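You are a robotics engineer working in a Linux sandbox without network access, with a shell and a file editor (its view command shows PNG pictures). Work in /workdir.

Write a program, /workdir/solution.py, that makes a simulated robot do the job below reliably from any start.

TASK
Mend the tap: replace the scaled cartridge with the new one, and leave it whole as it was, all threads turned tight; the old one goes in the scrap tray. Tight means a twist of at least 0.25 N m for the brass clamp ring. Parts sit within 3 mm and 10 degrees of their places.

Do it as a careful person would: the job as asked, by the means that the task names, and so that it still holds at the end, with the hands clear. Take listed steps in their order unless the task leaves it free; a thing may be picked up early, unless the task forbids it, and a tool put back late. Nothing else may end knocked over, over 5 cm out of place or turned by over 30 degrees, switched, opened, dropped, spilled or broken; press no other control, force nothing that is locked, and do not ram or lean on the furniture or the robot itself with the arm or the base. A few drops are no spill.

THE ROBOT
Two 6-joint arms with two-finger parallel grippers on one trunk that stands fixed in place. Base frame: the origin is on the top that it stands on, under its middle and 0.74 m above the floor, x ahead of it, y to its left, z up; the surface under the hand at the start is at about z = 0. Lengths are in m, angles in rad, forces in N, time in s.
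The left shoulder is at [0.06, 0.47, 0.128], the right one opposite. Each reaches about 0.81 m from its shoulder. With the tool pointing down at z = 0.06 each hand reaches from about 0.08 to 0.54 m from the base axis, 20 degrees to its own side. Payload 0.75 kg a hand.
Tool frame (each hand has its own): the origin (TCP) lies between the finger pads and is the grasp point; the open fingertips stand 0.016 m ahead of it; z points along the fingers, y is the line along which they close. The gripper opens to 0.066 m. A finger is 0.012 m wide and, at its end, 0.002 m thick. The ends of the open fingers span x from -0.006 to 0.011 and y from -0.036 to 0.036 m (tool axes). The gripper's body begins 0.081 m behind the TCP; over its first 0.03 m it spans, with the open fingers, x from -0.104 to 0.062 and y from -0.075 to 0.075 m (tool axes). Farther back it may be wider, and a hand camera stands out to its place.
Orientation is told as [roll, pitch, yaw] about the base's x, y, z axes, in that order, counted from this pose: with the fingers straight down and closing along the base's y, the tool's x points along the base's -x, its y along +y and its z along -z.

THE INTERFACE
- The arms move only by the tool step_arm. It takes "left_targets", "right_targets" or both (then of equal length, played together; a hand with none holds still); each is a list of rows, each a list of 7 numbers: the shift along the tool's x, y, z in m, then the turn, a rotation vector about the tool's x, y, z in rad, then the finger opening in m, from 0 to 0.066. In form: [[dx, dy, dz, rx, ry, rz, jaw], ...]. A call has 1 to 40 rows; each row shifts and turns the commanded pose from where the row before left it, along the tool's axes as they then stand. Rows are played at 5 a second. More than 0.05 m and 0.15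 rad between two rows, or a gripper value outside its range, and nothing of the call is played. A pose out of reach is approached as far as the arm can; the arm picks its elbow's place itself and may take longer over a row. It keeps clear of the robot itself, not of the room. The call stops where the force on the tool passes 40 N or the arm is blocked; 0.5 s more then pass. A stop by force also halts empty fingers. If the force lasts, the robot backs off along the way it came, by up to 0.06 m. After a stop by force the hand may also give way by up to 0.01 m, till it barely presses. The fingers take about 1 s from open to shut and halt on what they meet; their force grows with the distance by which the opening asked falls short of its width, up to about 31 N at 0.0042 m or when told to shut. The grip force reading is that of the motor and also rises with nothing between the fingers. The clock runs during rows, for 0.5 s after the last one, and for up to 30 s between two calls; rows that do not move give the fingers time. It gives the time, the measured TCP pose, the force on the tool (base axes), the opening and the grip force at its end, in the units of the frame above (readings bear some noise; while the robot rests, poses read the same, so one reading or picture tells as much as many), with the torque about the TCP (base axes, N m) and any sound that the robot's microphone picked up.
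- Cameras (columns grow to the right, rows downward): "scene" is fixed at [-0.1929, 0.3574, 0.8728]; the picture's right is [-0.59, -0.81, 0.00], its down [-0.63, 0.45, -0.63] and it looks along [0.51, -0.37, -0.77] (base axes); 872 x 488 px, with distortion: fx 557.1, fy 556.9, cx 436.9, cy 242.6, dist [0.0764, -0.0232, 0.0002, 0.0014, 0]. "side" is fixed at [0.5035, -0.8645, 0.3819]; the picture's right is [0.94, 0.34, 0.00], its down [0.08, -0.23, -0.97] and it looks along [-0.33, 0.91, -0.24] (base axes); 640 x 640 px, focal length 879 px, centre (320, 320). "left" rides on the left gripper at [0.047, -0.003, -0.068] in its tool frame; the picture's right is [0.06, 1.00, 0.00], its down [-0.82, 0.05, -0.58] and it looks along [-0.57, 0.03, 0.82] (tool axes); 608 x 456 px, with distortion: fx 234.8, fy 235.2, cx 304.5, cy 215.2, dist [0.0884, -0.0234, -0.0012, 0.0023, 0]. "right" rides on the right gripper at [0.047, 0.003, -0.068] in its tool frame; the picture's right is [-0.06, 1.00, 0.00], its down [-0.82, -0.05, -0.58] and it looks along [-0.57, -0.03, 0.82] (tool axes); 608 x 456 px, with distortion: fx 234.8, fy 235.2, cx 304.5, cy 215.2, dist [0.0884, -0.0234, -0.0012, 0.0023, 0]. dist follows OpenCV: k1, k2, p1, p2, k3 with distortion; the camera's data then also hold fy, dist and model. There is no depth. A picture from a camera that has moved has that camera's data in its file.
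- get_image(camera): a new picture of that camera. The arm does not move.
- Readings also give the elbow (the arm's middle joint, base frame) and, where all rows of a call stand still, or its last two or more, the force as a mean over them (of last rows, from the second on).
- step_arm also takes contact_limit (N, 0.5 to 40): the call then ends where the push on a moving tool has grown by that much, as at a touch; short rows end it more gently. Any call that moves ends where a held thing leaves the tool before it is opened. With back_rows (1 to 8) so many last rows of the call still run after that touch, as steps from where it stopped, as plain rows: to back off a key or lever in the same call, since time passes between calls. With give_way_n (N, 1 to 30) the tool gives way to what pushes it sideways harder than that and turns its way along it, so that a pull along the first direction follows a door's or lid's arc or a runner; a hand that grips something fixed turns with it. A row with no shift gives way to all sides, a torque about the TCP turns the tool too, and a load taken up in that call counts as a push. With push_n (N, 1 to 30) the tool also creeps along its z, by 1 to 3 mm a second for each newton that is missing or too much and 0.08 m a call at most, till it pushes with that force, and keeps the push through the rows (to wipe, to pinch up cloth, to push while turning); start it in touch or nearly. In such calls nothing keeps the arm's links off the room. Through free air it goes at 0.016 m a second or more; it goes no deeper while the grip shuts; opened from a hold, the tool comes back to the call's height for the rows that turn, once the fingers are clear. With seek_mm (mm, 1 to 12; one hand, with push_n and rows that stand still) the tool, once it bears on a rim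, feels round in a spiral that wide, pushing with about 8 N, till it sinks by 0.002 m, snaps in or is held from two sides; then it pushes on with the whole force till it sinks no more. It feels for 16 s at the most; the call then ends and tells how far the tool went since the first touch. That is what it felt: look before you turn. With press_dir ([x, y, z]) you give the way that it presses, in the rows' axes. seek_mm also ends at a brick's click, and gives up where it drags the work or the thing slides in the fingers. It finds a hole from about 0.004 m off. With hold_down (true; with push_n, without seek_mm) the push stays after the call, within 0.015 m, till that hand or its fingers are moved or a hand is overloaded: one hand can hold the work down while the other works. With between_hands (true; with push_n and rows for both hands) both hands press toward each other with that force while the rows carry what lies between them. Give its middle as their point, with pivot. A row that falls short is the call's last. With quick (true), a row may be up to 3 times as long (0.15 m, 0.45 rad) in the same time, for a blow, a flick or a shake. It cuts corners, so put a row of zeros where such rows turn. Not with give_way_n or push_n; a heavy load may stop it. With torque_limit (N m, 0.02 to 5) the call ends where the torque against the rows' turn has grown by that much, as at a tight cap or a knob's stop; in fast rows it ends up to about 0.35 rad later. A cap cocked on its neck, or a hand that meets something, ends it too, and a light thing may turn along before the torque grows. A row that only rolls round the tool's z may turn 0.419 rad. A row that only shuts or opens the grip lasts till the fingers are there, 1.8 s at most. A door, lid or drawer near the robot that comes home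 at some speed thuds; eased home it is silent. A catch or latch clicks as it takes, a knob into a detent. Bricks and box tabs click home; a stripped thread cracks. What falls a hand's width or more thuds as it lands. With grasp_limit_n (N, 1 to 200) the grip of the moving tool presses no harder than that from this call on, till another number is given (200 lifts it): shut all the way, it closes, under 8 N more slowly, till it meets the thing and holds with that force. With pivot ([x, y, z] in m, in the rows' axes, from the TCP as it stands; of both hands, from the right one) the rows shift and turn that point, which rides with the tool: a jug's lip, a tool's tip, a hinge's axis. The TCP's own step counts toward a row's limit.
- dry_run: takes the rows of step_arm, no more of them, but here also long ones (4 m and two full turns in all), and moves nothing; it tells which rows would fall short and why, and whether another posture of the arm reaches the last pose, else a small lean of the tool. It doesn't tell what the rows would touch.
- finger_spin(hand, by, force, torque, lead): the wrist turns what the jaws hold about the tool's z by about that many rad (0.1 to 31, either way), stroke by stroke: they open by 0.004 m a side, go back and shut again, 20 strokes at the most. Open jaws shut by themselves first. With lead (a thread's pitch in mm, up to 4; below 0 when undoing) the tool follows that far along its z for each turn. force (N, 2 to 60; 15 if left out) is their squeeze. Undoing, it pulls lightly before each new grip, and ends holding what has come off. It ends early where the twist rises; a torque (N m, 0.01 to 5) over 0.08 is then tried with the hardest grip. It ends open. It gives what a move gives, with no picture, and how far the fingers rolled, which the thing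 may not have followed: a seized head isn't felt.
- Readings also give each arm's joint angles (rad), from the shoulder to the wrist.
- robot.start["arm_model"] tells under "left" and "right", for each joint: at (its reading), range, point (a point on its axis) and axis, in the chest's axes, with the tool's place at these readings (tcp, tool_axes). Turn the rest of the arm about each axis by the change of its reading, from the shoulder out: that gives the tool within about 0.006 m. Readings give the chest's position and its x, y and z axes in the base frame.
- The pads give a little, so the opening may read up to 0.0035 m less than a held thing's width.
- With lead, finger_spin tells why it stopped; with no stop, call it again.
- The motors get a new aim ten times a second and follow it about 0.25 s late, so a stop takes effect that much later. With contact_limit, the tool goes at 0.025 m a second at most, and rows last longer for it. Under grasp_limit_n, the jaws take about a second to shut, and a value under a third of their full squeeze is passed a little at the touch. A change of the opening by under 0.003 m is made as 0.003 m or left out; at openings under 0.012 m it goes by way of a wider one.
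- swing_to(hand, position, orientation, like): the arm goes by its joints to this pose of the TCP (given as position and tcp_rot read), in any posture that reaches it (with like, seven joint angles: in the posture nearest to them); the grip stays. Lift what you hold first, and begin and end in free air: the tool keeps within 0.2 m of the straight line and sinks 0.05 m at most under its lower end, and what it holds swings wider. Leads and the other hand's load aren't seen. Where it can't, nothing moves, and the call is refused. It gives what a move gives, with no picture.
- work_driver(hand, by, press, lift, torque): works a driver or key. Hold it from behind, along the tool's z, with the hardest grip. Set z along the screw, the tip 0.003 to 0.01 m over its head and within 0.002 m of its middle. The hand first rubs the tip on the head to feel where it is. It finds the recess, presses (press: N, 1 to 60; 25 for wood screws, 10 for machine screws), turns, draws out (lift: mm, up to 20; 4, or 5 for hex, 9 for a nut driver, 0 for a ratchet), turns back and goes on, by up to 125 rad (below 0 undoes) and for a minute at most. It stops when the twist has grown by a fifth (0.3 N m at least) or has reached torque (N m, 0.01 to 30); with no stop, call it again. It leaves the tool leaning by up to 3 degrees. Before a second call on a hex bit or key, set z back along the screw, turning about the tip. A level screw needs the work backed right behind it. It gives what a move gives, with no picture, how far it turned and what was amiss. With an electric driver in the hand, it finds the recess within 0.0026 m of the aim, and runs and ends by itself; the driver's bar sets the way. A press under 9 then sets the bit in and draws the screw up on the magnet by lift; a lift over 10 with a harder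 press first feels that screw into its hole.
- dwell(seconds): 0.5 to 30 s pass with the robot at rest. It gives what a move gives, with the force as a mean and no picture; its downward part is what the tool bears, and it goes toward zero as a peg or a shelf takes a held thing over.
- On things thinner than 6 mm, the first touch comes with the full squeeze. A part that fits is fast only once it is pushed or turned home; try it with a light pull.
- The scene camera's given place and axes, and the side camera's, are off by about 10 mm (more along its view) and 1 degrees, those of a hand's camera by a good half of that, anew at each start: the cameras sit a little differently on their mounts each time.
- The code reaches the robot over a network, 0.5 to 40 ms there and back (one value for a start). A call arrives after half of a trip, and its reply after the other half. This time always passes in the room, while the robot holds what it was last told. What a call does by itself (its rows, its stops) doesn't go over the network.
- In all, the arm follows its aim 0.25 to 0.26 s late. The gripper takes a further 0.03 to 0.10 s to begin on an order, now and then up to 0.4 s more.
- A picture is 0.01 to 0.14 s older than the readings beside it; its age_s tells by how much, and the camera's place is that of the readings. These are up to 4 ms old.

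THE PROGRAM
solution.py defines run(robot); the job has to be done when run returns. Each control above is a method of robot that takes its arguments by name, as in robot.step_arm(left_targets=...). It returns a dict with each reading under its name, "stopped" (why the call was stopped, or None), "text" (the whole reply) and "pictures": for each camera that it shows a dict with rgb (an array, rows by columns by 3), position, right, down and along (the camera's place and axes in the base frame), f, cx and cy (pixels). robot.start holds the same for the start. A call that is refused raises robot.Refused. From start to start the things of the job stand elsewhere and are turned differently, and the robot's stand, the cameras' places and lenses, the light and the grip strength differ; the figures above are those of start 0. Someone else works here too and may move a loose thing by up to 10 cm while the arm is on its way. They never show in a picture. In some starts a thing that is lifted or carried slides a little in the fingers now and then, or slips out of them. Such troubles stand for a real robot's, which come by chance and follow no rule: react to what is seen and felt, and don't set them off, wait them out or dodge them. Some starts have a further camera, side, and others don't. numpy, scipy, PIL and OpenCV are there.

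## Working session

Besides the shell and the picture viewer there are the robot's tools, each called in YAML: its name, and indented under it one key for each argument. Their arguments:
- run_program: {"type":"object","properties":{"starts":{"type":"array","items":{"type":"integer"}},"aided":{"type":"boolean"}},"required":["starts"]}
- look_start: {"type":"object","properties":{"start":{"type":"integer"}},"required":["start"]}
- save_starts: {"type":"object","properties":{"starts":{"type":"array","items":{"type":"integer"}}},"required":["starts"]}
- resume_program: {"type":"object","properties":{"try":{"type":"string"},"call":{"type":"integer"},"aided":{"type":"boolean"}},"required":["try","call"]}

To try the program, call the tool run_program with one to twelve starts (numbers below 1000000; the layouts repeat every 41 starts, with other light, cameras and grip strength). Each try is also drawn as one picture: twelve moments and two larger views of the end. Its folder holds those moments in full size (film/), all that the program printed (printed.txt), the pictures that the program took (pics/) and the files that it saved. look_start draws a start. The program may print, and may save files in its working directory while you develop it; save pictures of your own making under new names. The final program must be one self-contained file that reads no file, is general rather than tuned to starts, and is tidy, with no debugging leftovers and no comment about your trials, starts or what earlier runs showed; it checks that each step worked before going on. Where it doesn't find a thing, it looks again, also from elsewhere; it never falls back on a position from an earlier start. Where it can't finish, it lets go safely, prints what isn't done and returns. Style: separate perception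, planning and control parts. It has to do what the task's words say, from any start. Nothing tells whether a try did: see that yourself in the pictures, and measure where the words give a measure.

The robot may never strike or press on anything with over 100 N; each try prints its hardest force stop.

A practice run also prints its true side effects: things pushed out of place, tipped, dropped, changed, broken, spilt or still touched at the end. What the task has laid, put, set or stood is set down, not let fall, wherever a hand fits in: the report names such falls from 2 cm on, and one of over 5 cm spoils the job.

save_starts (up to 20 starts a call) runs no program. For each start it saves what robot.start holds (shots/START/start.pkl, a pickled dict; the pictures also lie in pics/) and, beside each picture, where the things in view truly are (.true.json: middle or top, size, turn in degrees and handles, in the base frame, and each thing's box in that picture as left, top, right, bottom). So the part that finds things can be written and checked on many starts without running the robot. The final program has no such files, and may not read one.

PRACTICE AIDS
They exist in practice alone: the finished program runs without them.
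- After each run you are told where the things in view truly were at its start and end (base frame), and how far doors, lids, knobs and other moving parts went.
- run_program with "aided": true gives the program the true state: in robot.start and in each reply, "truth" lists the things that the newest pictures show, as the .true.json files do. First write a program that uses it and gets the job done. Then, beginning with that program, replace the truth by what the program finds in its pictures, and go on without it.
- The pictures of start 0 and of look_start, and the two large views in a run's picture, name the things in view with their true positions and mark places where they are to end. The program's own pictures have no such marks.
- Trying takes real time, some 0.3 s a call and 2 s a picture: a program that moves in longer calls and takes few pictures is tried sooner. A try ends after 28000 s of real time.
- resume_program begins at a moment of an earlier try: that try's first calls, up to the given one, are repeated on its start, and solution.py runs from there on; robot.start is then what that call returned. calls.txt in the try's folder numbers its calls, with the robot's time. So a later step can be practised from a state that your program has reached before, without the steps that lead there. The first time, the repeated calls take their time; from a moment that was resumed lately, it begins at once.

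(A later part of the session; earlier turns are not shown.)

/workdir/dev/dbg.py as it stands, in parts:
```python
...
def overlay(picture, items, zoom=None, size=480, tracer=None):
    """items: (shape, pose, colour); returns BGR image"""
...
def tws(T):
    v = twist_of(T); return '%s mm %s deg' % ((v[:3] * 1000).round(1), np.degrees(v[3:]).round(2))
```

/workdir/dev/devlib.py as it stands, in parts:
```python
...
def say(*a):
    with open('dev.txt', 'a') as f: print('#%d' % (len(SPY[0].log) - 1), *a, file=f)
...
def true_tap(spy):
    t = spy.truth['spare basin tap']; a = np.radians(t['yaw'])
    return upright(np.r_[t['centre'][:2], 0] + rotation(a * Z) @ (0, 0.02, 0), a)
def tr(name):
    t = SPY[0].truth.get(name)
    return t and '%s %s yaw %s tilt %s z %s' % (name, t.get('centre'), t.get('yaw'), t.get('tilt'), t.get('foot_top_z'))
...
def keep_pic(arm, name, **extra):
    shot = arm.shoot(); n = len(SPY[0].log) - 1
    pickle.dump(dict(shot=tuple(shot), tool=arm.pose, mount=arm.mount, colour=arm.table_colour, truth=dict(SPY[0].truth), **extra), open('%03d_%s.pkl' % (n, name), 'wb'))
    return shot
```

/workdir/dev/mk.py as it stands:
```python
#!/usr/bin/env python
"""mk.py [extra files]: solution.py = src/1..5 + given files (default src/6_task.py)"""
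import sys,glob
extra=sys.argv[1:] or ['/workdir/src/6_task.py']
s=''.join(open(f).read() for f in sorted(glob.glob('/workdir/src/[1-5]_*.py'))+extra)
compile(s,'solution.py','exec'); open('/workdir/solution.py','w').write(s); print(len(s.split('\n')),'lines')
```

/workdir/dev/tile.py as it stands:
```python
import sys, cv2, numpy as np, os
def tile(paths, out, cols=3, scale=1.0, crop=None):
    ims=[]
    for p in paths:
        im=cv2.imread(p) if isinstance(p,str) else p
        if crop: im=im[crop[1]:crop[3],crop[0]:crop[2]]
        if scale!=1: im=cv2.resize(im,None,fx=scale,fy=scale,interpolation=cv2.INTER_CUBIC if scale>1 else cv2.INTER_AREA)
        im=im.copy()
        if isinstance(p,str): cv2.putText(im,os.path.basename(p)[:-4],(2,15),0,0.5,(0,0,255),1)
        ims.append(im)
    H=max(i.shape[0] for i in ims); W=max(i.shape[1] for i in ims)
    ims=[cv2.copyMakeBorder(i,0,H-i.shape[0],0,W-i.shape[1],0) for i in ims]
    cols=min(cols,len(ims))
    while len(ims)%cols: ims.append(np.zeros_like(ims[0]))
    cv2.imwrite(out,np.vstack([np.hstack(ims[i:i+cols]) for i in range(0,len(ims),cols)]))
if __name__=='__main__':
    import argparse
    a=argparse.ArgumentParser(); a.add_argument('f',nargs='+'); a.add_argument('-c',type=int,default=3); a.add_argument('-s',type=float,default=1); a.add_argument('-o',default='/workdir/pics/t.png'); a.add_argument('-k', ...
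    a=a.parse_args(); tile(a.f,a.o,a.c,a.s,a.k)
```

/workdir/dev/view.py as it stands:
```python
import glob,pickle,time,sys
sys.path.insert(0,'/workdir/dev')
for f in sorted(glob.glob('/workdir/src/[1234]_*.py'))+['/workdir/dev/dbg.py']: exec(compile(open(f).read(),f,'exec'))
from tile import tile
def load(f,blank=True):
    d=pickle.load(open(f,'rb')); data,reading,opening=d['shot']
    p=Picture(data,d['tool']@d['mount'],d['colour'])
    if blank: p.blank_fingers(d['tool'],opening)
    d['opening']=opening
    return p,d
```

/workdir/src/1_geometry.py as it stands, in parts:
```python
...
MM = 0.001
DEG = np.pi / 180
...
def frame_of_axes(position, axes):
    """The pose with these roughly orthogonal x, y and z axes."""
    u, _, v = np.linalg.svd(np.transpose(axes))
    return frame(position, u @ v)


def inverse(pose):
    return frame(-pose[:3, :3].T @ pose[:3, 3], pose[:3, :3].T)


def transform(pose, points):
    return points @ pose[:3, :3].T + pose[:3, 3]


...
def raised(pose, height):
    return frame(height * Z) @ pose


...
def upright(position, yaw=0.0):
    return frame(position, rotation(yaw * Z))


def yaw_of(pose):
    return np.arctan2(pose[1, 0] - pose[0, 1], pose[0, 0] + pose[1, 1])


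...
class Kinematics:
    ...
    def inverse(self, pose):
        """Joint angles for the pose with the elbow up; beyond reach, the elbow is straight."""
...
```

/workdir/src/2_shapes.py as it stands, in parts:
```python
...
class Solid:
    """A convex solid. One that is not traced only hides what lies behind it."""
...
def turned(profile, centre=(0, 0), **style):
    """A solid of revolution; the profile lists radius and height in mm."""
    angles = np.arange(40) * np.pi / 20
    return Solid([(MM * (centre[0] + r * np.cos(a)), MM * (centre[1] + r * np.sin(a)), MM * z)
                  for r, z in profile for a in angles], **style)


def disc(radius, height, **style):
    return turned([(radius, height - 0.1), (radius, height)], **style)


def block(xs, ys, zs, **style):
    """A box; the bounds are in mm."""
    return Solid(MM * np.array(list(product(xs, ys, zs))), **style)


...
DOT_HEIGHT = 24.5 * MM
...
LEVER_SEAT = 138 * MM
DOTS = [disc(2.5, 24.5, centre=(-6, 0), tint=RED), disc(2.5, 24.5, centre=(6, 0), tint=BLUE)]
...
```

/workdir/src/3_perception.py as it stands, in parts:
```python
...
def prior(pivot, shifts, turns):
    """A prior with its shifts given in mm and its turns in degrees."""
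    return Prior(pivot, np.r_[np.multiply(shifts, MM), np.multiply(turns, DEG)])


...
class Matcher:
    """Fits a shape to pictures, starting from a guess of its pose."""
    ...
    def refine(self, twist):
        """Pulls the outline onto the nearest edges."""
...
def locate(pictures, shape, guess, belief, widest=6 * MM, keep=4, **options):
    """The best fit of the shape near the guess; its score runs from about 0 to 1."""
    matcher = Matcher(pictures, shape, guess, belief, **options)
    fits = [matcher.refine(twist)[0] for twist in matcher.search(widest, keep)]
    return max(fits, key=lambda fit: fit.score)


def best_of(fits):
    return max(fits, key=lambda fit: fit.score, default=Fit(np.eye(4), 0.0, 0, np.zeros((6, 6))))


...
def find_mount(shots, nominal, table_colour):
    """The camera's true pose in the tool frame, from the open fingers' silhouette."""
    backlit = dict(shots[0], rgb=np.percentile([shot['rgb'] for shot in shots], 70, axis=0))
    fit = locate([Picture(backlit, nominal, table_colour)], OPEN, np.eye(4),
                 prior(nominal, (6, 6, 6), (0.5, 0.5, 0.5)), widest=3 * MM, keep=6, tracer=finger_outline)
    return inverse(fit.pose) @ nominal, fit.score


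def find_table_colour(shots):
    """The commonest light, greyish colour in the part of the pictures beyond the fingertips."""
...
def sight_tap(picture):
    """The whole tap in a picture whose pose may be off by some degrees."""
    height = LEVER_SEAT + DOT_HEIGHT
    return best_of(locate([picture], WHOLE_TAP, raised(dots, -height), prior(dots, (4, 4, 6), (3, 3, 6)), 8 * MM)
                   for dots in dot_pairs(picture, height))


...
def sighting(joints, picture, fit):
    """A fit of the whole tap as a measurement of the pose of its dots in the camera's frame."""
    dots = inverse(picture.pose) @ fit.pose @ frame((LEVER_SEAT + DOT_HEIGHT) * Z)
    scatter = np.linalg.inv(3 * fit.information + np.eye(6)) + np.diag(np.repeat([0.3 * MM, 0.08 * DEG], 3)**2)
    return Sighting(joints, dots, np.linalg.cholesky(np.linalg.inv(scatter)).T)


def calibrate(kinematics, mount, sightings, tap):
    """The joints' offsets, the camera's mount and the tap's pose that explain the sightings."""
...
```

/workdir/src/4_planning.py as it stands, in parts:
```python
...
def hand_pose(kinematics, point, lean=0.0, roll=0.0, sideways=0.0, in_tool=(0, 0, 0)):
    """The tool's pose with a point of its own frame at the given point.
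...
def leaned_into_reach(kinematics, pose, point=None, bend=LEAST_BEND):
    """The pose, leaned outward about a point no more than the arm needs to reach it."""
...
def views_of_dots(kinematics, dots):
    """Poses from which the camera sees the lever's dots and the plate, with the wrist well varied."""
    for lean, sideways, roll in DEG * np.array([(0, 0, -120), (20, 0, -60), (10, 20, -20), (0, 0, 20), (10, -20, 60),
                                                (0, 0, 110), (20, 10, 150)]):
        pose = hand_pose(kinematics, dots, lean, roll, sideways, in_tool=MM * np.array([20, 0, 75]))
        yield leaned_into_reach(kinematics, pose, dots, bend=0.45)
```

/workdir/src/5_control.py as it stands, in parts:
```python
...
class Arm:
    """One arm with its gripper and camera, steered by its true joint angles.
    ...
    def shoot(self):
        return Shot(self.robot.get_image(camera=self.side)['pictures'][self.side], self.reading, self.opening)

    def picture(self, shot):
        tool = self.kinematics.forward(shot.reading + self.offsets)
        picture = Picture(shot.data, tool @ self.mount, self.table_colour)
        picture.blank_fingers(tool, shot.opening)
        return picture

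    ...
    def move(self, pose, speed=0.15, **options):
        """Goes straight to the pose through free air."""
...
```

View /workdir/pics/t.png

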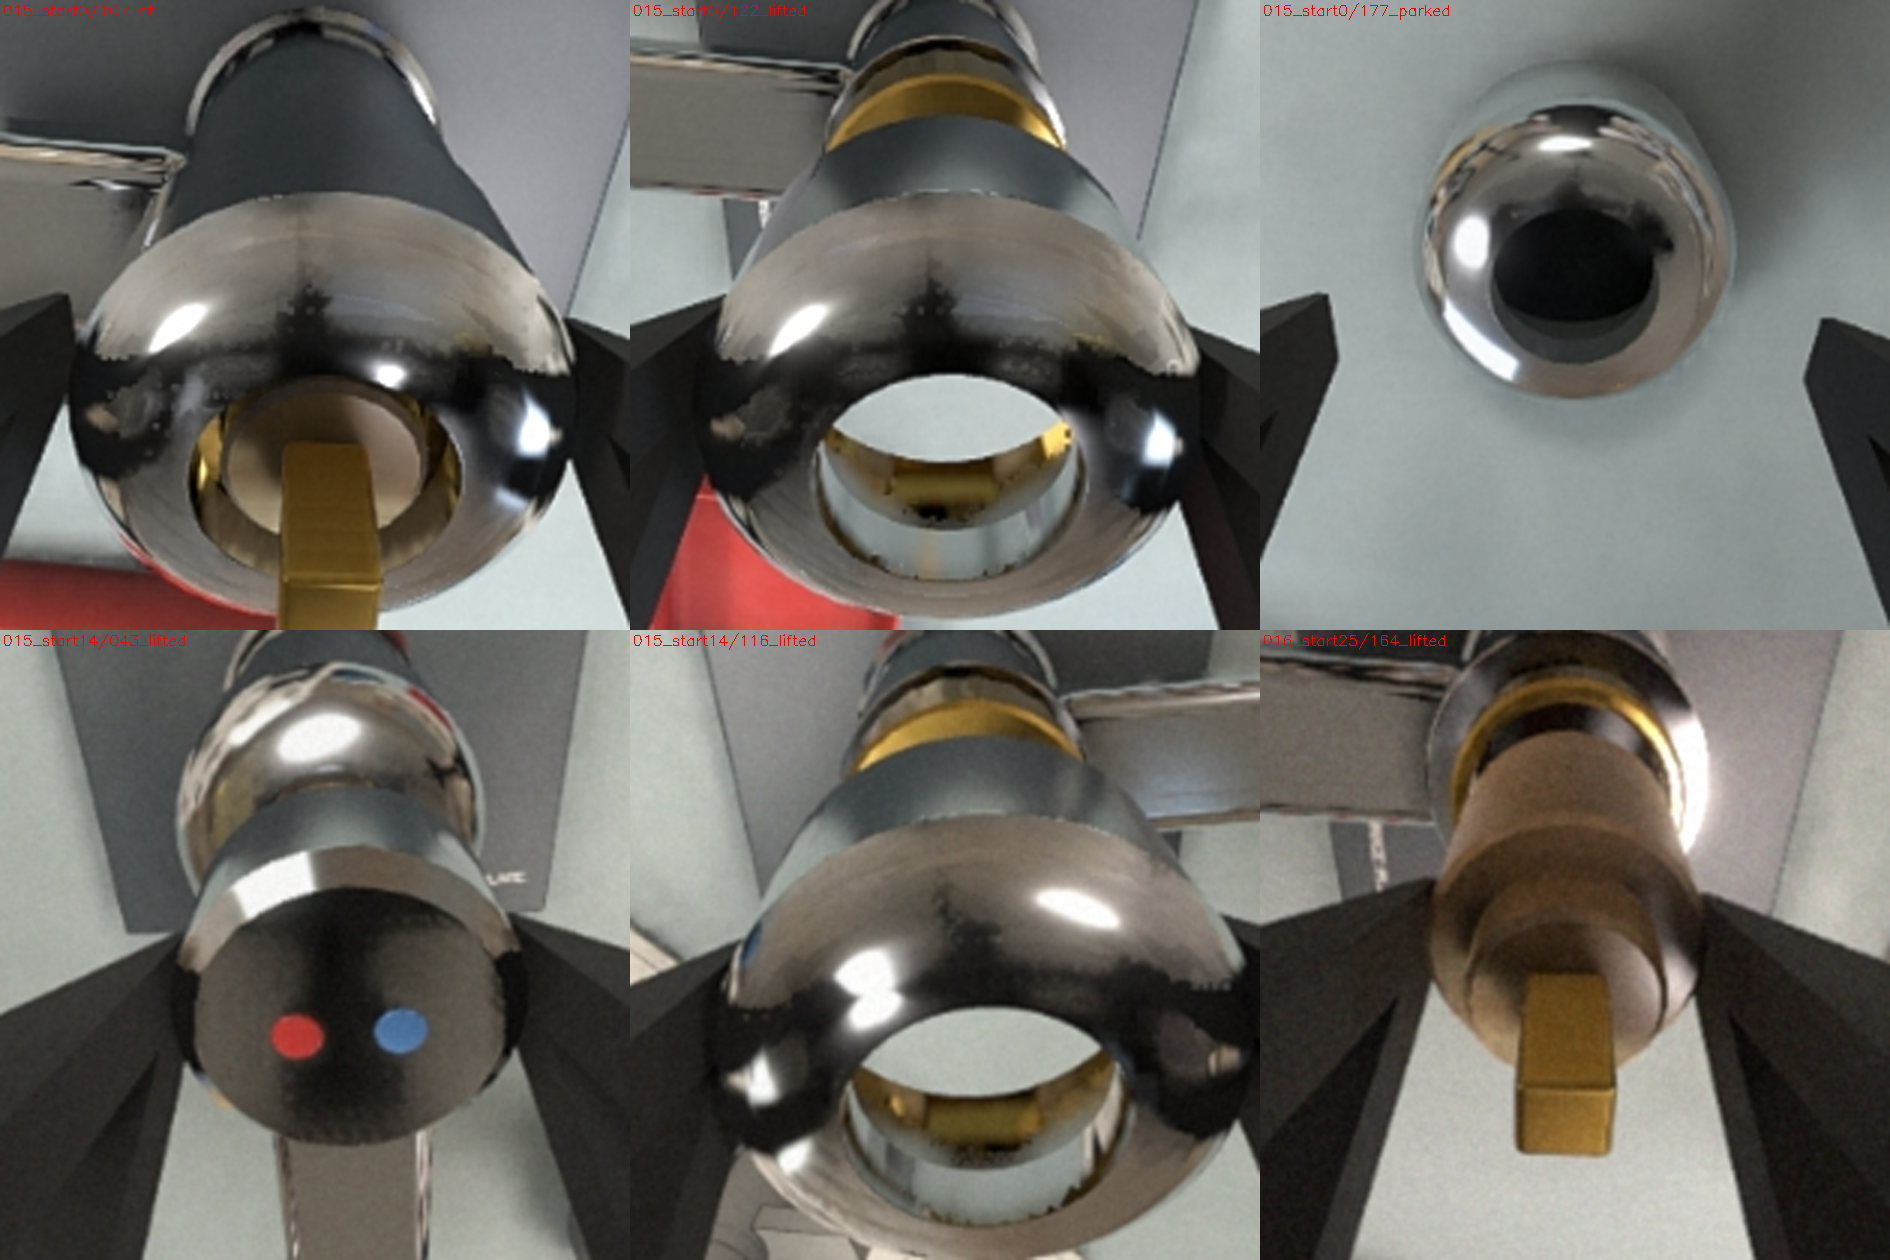

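```bash
cd /workdir; cat > dev/c4.py <<'E'
exec(open('/workdir/dev/view.py').read())
def files(run,name): return sorted(glob.glob(f'/workdir/runs/{run}/*_{name}.pkl'))
RUNS=['015_start0','015_start14','015_start36','015_start9','016_start25','016_start40']
def items(k,seat):
    out=[]
    for r in RUNS:
        ab=files(r,'above'); 
        if len(ab)<=k: continue
        for f in (ab[k],files(r,'at')[k]):
            p,d=load(f); out.append((p,raised(d['tap'],seat*MM)))
        n=int(f.split('/')[-1][:3]); g=[x for x in files(r,'gripped') if int(x.split('/')[-1][:3])>n][0]; l=[x for x in files(r,'lifted') if int(x.split('/')[-1][:3])>n]
        if l and k!=2 and not (r=='016_start40' and k>=2):
            pg,dg=load(g); p,d=load(l[0]); out.append((p,d['tool']@inverse(dg['tool'])@raised(dg['tap'],seat*MM)))
    return out
def fitshape(make,par,its,free,steps=(1,.5,.25)):
    its=[(p,locate([p],make(par),T,prior(raised(T,.03),(2,2,1),(.7,.7,1.5)),3*MM).pose) for p,T in its]
    def ev(par):
        sh=make(par); return np.mean([Matcher([p],sh,T,prior(raised(T,.03),(1,1,1),(.5,.5,1.5))).refine(np.zeros(6))[0].score for p,T in its])
    best=ev(par)
    for st in steps:
        for k in free:
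            for sg in (1,-1):
                while True:
                    q=dict(par); q[k]+=sg*st; v=ev(q)
                    if v>best+1e-4: best,par=v,q
                    else: break
        its=[(p,Matcher([p],make(par),T,prior(raised(T,.03),(1,1,1),(.5,.5,1.5))).refine(np.zeros(6))[0].pose) for p,T in its]
        print(round(best,3),par,flush=True)
    return par,its
def dome(P):
    cap=[(P['r1']+(P['r0']-P['r1'])*np.cos(a),P['h']+(38-P['h'])*np.sin(a)) for a in np.linspace(0,np.pi/2,7)]
    return [turned([(29,0),(29,P['h'])],creases=True),turned(cap),disc(P['hole'],P['hz'])]
def lever(P):
    return [turned([(21,0),(21,P['h'])],creases=True),turned([(21,P['h']),(P['r'],24)]),disc(P['r'],24.1),
      Solid(MM*np.array([(sx*w,y,z) for sx in(-1,1) for w,y,zs in((P['w0'],-19,(P['b0'],P['t0'])),(P['w1'],P['y1'],(P['b1'],P['t1']))) for z in zs])), *DOTS]
def ring(P): return [turned([(P['r'],0),(P['r'],P['h'])],creases=True),disc(P['hole'],P['h']+.1)]
def cart(P): return [turned([(17.5,0),(17.5,P['h'])],creases=True),turned([(P['r'],P['h']),(P['r'],P['h2'])],creases=True),block((-P['s'],P['s']),(-P['s'],P['s']),(P['h2'],P['h3']),creases=True),block((17,20.5),(-P['l'],P['l']),(P['l0'],P['l1']),creases=True)]
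which=sys.argv[1]
if which=='dome': make,par,its=dome,dict(h=26,r0=29,r1=16,hole=15,hz=38.1),items(1,98); free=['h','hole','r1','r0']
if which=='lever': make,par,its=lever,dict(h=21,r=18.5,w0=11,w1=11,b0=14,t0=22,b1=16,t1=24,y1=-100),items(0,138); free=['h','r','w0','w1','t0','t1','b0','b1']
if which=='ring': make,par,its=ring,dict(h=24,r=25,hole=12.5),items(2,101); free=['h','hole']
par,its=fitshape(make,par,its,free)
tile([overlay(p,[(make(par),T,(0,255,0))],True,400) for p,T in its[:12]],f'/workdir/pics/{which}.png',4)
E
(OMP_NUM_THREADS=1 python dev/c4.py dome > pics/dome.txt 2>&1 &  OMP_NUM_THREADS=1 python dev/c4.py lever; wait); cat pics/dome.txt;  OMP_NUM_THREADS=1 python dev/c4.py ring
```

```text
0.536 {'h': 19, 'r': 18.5, 'w0': 11, 'w1': 11, 'b0': 13, 't0': 22, 'b1': 17, 't1': 25, 'y1': -100}
0.553 {'h': 19.0, 'r': 18.5, 'w0': 11, 'w1': 10.5, 'b0': 14.5, 't0': 22, 'b1': 17, 't1': 25.5, 'y1': -100}
0.557 {'h': 19.0, 'r': 18.5, 'w0': 11, 'w1': 10.5, 'b0': 14.75, 't0': 22, 'b1': 17, 't1': 25.75, 'y1': -100}
0.544 {'h': 27, 'r0': 29, 'r1': 17, 'hole': 15, 'hz': 38.1}
0.555 {'h': 27.5, 'r0': 29, 'r1': 17, 'hole': 15, 'hz': 38.1}
0.565 {'h': 27.25, 'r0': 29, 'r1': 17, 'hole': 14.75, 'hz': 38.1}
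0.586 {'h': 23, 'r': 25, 'hole': 11.5}
0.597 {'h': 23.0, 'r': 25, 'hole': 11.5}
0.598 {'h': 23.5, 'r': 25, 'hole': 11.5}
```

```bash
cd /workdir; python dev/tile.py pics/lever.png pics/dome.png -c 1 -s 0.85
```

```text
(no output)
```

View /workdir/pics/t.png

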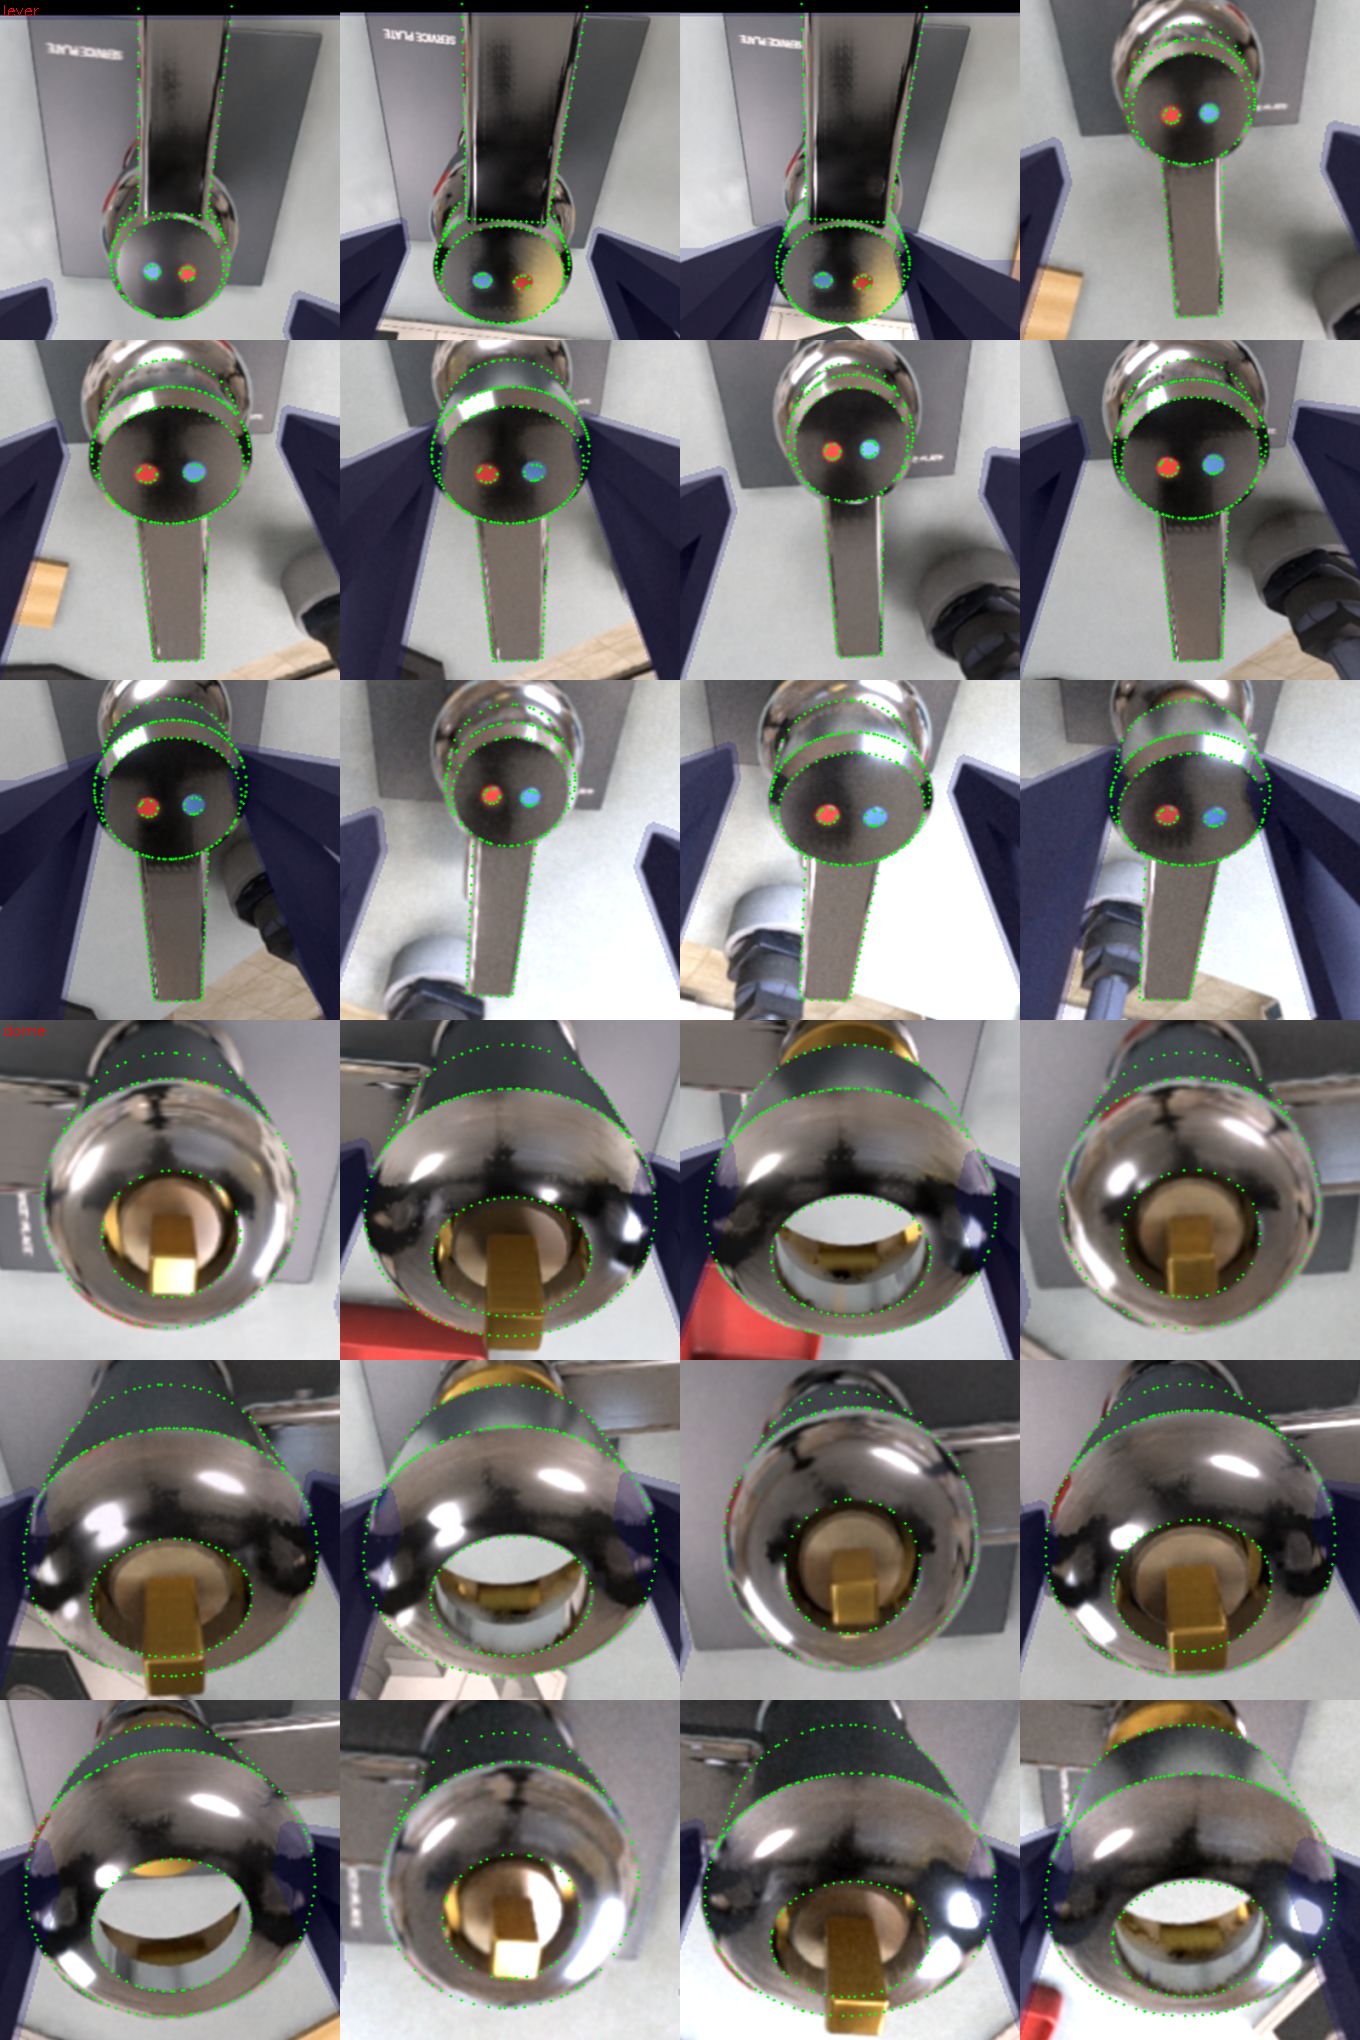

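```bash
cd /workdir; cat > dev/lay.py <<'E'
import json,glob,numpy as np,cv2,pickle
def truth(s):
    T={}
    for f in glob.glob(f'/workdir/shots/{s}/pics/*.true.json'):
        d=json.load(open(f))
        for t in (d if isinstance(d,list) else d.get('things',d)): T[t['name']]=t
    return T
if __name__=='__main__':
    ims=[]; names={}
    for s in range(41):
        T=truth(s); im=np.full((270,380,3),255,np.uint8)
        P=lambda x,y:(int(190-y*270),int(240-x*270))
        for n,t in T.items():
            names[n]=names.get(n,0)+1
            c=t.get('centre') or t.get('top')
            if 'corners' in t: pts=[P(*q[:2]) for q in t['corners']]
            else:
                a=np.radians(t['yaw']); sx,sy=t['size'][:2]; R=np.array([[np.cos(a),-np.sin(a)],[np.sin(a),np.cos(a)]])
                pts=[P(*(np.array(c[:2])+R@[i*sx/2,j*sy/2])) for i,j in((-1,-1),(1,-1),(1,1),(-1,1))]
            col={'scrap':(0,0,255),'new cartridge':(255,0,0),'tap leaflet':(0,160,0),'cartridge board':(0,160,220)}.get(n,(0,0,0) if 'chrome' in n or 'tap' in n else (200,0,200))
            cv2.polylines(im,[np.int32(pts)],True,col,1)
        for y in(-.47,0,.47): cv2.circle(im,P(0.06 if y else 0,y),8,(128,128,128),-1)
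        st=pickle.load(open(f'/workdir/shots/{s}/start.pkl','rb'))
        for k in('left','right'): cv2.drawMarker(im,P(*st[k+'_position'][:2]),(128,128,128),0,8)
        cv2.putText(im,str(s),(2,15),0,.5,(0,0,0)); cv2.rectangle(im,(0,0),(379,269),(200,200,200)); ims.append(cv2.resize(im,None,fx=.8,fy=.8,interpolation=cv2.INTER_AREA))
    from tile import tile; tile(ims,'/workdir/pics/t.png',6); print(names)
E
cd dev; python lay.py
```

```text
{'spare basin tap': 41, 'new cartridge': 41, 'chrome dome': 41, 'chrome lever': 41, 'scrap': 41, 'cartridge board': 41, 'tap leaflet': 39, 'blue shorts': 35, 'scrap tray': 39, 'iron': 1}
```

View /workdir/pics/t.png

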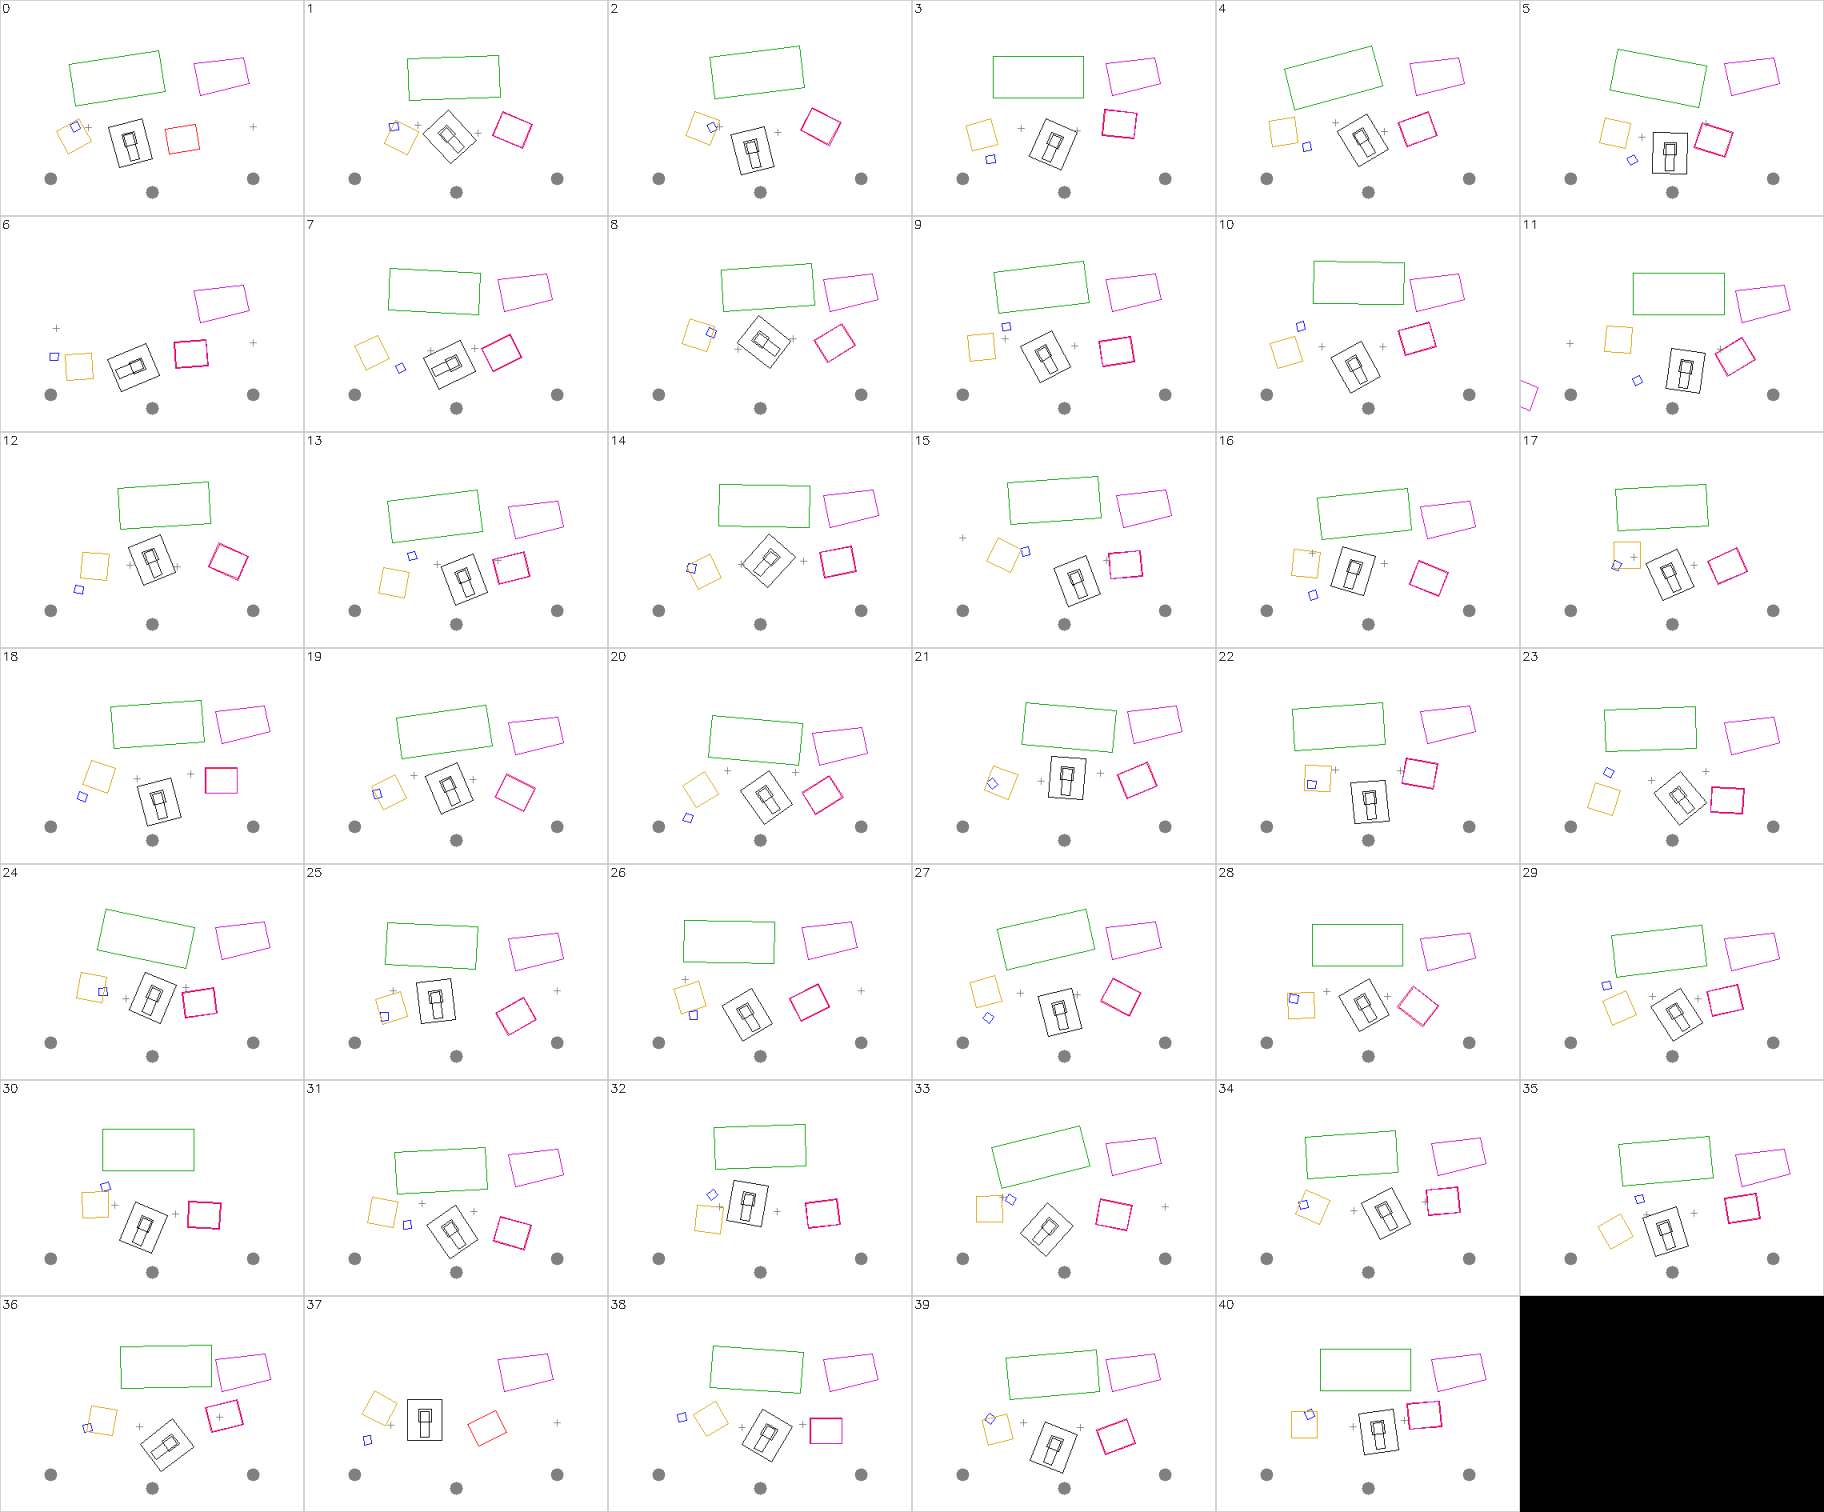

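```bash
cd /workdir; cat > dev/f5.py <<'E'

def vantage(arm):
    sign = np.sign(arm.kinematics.shoulder[1])
    for (x, y), rolls in (((0.26, 0.42), (0, 110, -110)), ((0.25, 0.17), (-110, 0, 110))):
        for roll in rolls:
            yield leaned_into_reach(arm.kinematics, hand_pose(arm.kinematics, np.array([x, sign * y, 0.32]), roll=sign * roll * DEG))
def rest(arm):
    arm.move(next(vantage(arm)), 0.2)
def experiment(spy):
    arms = L, R = Arm(spy, 'left'), Arm(spy, 'right'); D = {}
    rest(L); rest(R); shots = {}; fits = []
    for arm in arms:
        S = shots[arm.side] = []
        for pose in vantage(arm):
            arm.move(pose, 0.2); S.append(arm.shoot())
        rest(arm)
        arm.table_colour = find_table_colour([s.data for s in S]); nominal = arm.mount
        arm.mount, score = find_mount([s.data for s in S], nominal, arm.table_colour)
        F = [sight_tap(arm.picture(s)) for s in S]; fits += F
        say(arm.side, 'mount', tws(inverse(nominal) @ arm.mount), round(score, 2), 'survey', [round(float(f.score), 2) for f in F])
    fit = best_of(fits); dots = transform(fit.pose, (LEVER_SEAT + DOT_HEIGHT) * Z); tap0 = upright(dots * [1, 1, 0], yaw_of(fit.pose))
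    say('rough', tws(inverse(true_tap(spy)) @ tap0))
    for arm in (R, L):
        S = []; sc = []; cal = []
        for k, pose in enumerate(views_of_dots(arm.kinematics, dots)):
            if k == 0: arm.move(leaned_into_reach(arm.kinematics, raised(pose, 0.05)), 0.2)
            arm.move(pose); shot = arm.shoot(); cal.append(shot); p = arm.picture(shot); f = sight_tap(p); sc.append(round(float(f.score), 2))
            if f.score > 0.5: S.append(sighting(shot.reading, p, f))
        arm.offsets, arm.mount, tap, n = calibrate(arm.kinematics, arm.mount, S, tap0)
        say(sc, 'offsets', np.degrees(arm.offsets).round(2), 'tap err', tws(inverse(true_tap(spy)) @ tap), n)
        arm.move(leaned_into_reach(arm.kinematics, raised(arm.pose, 0.06)))
        D[arm.side] = dict(survey=[tuple(s) for s in shots[arm.side]], cal=[tuple(s) for s in cal], offsets=arm.offsets, mount=arm.mount, colour=arm.table_colour, tap=tap, kin=(spy.start['arm_model'][arm.side], frame_of_axes(spy.start['chest position'], spy.start['chest axes'])), truth=dict(spy.truth))
        name = 'scrap' if arm is R else 'new cartridge'; t = spy.truth[name]; c = np.array(t.get('centre') or t['top']); say(tr(name))
        arm.move(leaned_into_reach(arm.kinematics, hand_pose(arm.kinematics, np.r_[c[:2], 0.28])))
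        for roll, h in ((0, 0.16), (90, 0.12), (-100, 0.11)):
            try:
                arm.move(leaned_into_reach(arm.kinematics, hand_pose(arm.kinematics, np.r_[c[:2], h], roll=roll * DEG))); keep_pic(arm, 'close'); say(tr(name))
            except Trouble as e: say(e)
        arm.move(leaned_into_reach(arm.kinematics, raised(arm.pose, 0.2))); rest(arm)
    pickle.dump(D, open('survey.pkl', 'wb')); spy.log = spy.log[:1]
E
python dev/mk.py dev/dbg.py dev/devlib.py dev/f5.py; python - <<'E'
import pickle,numpy as np
A=np.array([[*s['left_position'],*s['left_tcp_rot'],*s['right_position'],*s['right_tcp_rot']] for s in (pickle.load(open(f'/workdir/shots/{k}/start.pkl','rb')) for k in range(60))])
print(A.min(0).round(2)); print(A.max(0).round(2))
E
```

```text
910 lines
[ 0.25  0.06  0.29  0.    0.   -0.    0.26 -0.47  0.29 -0.01  0.   -0.  ]
[ 0.4   0.47  0.35  0.01  0.01  0.    0.33 -0.05  0.33  0.    0.01  0.  ]
```

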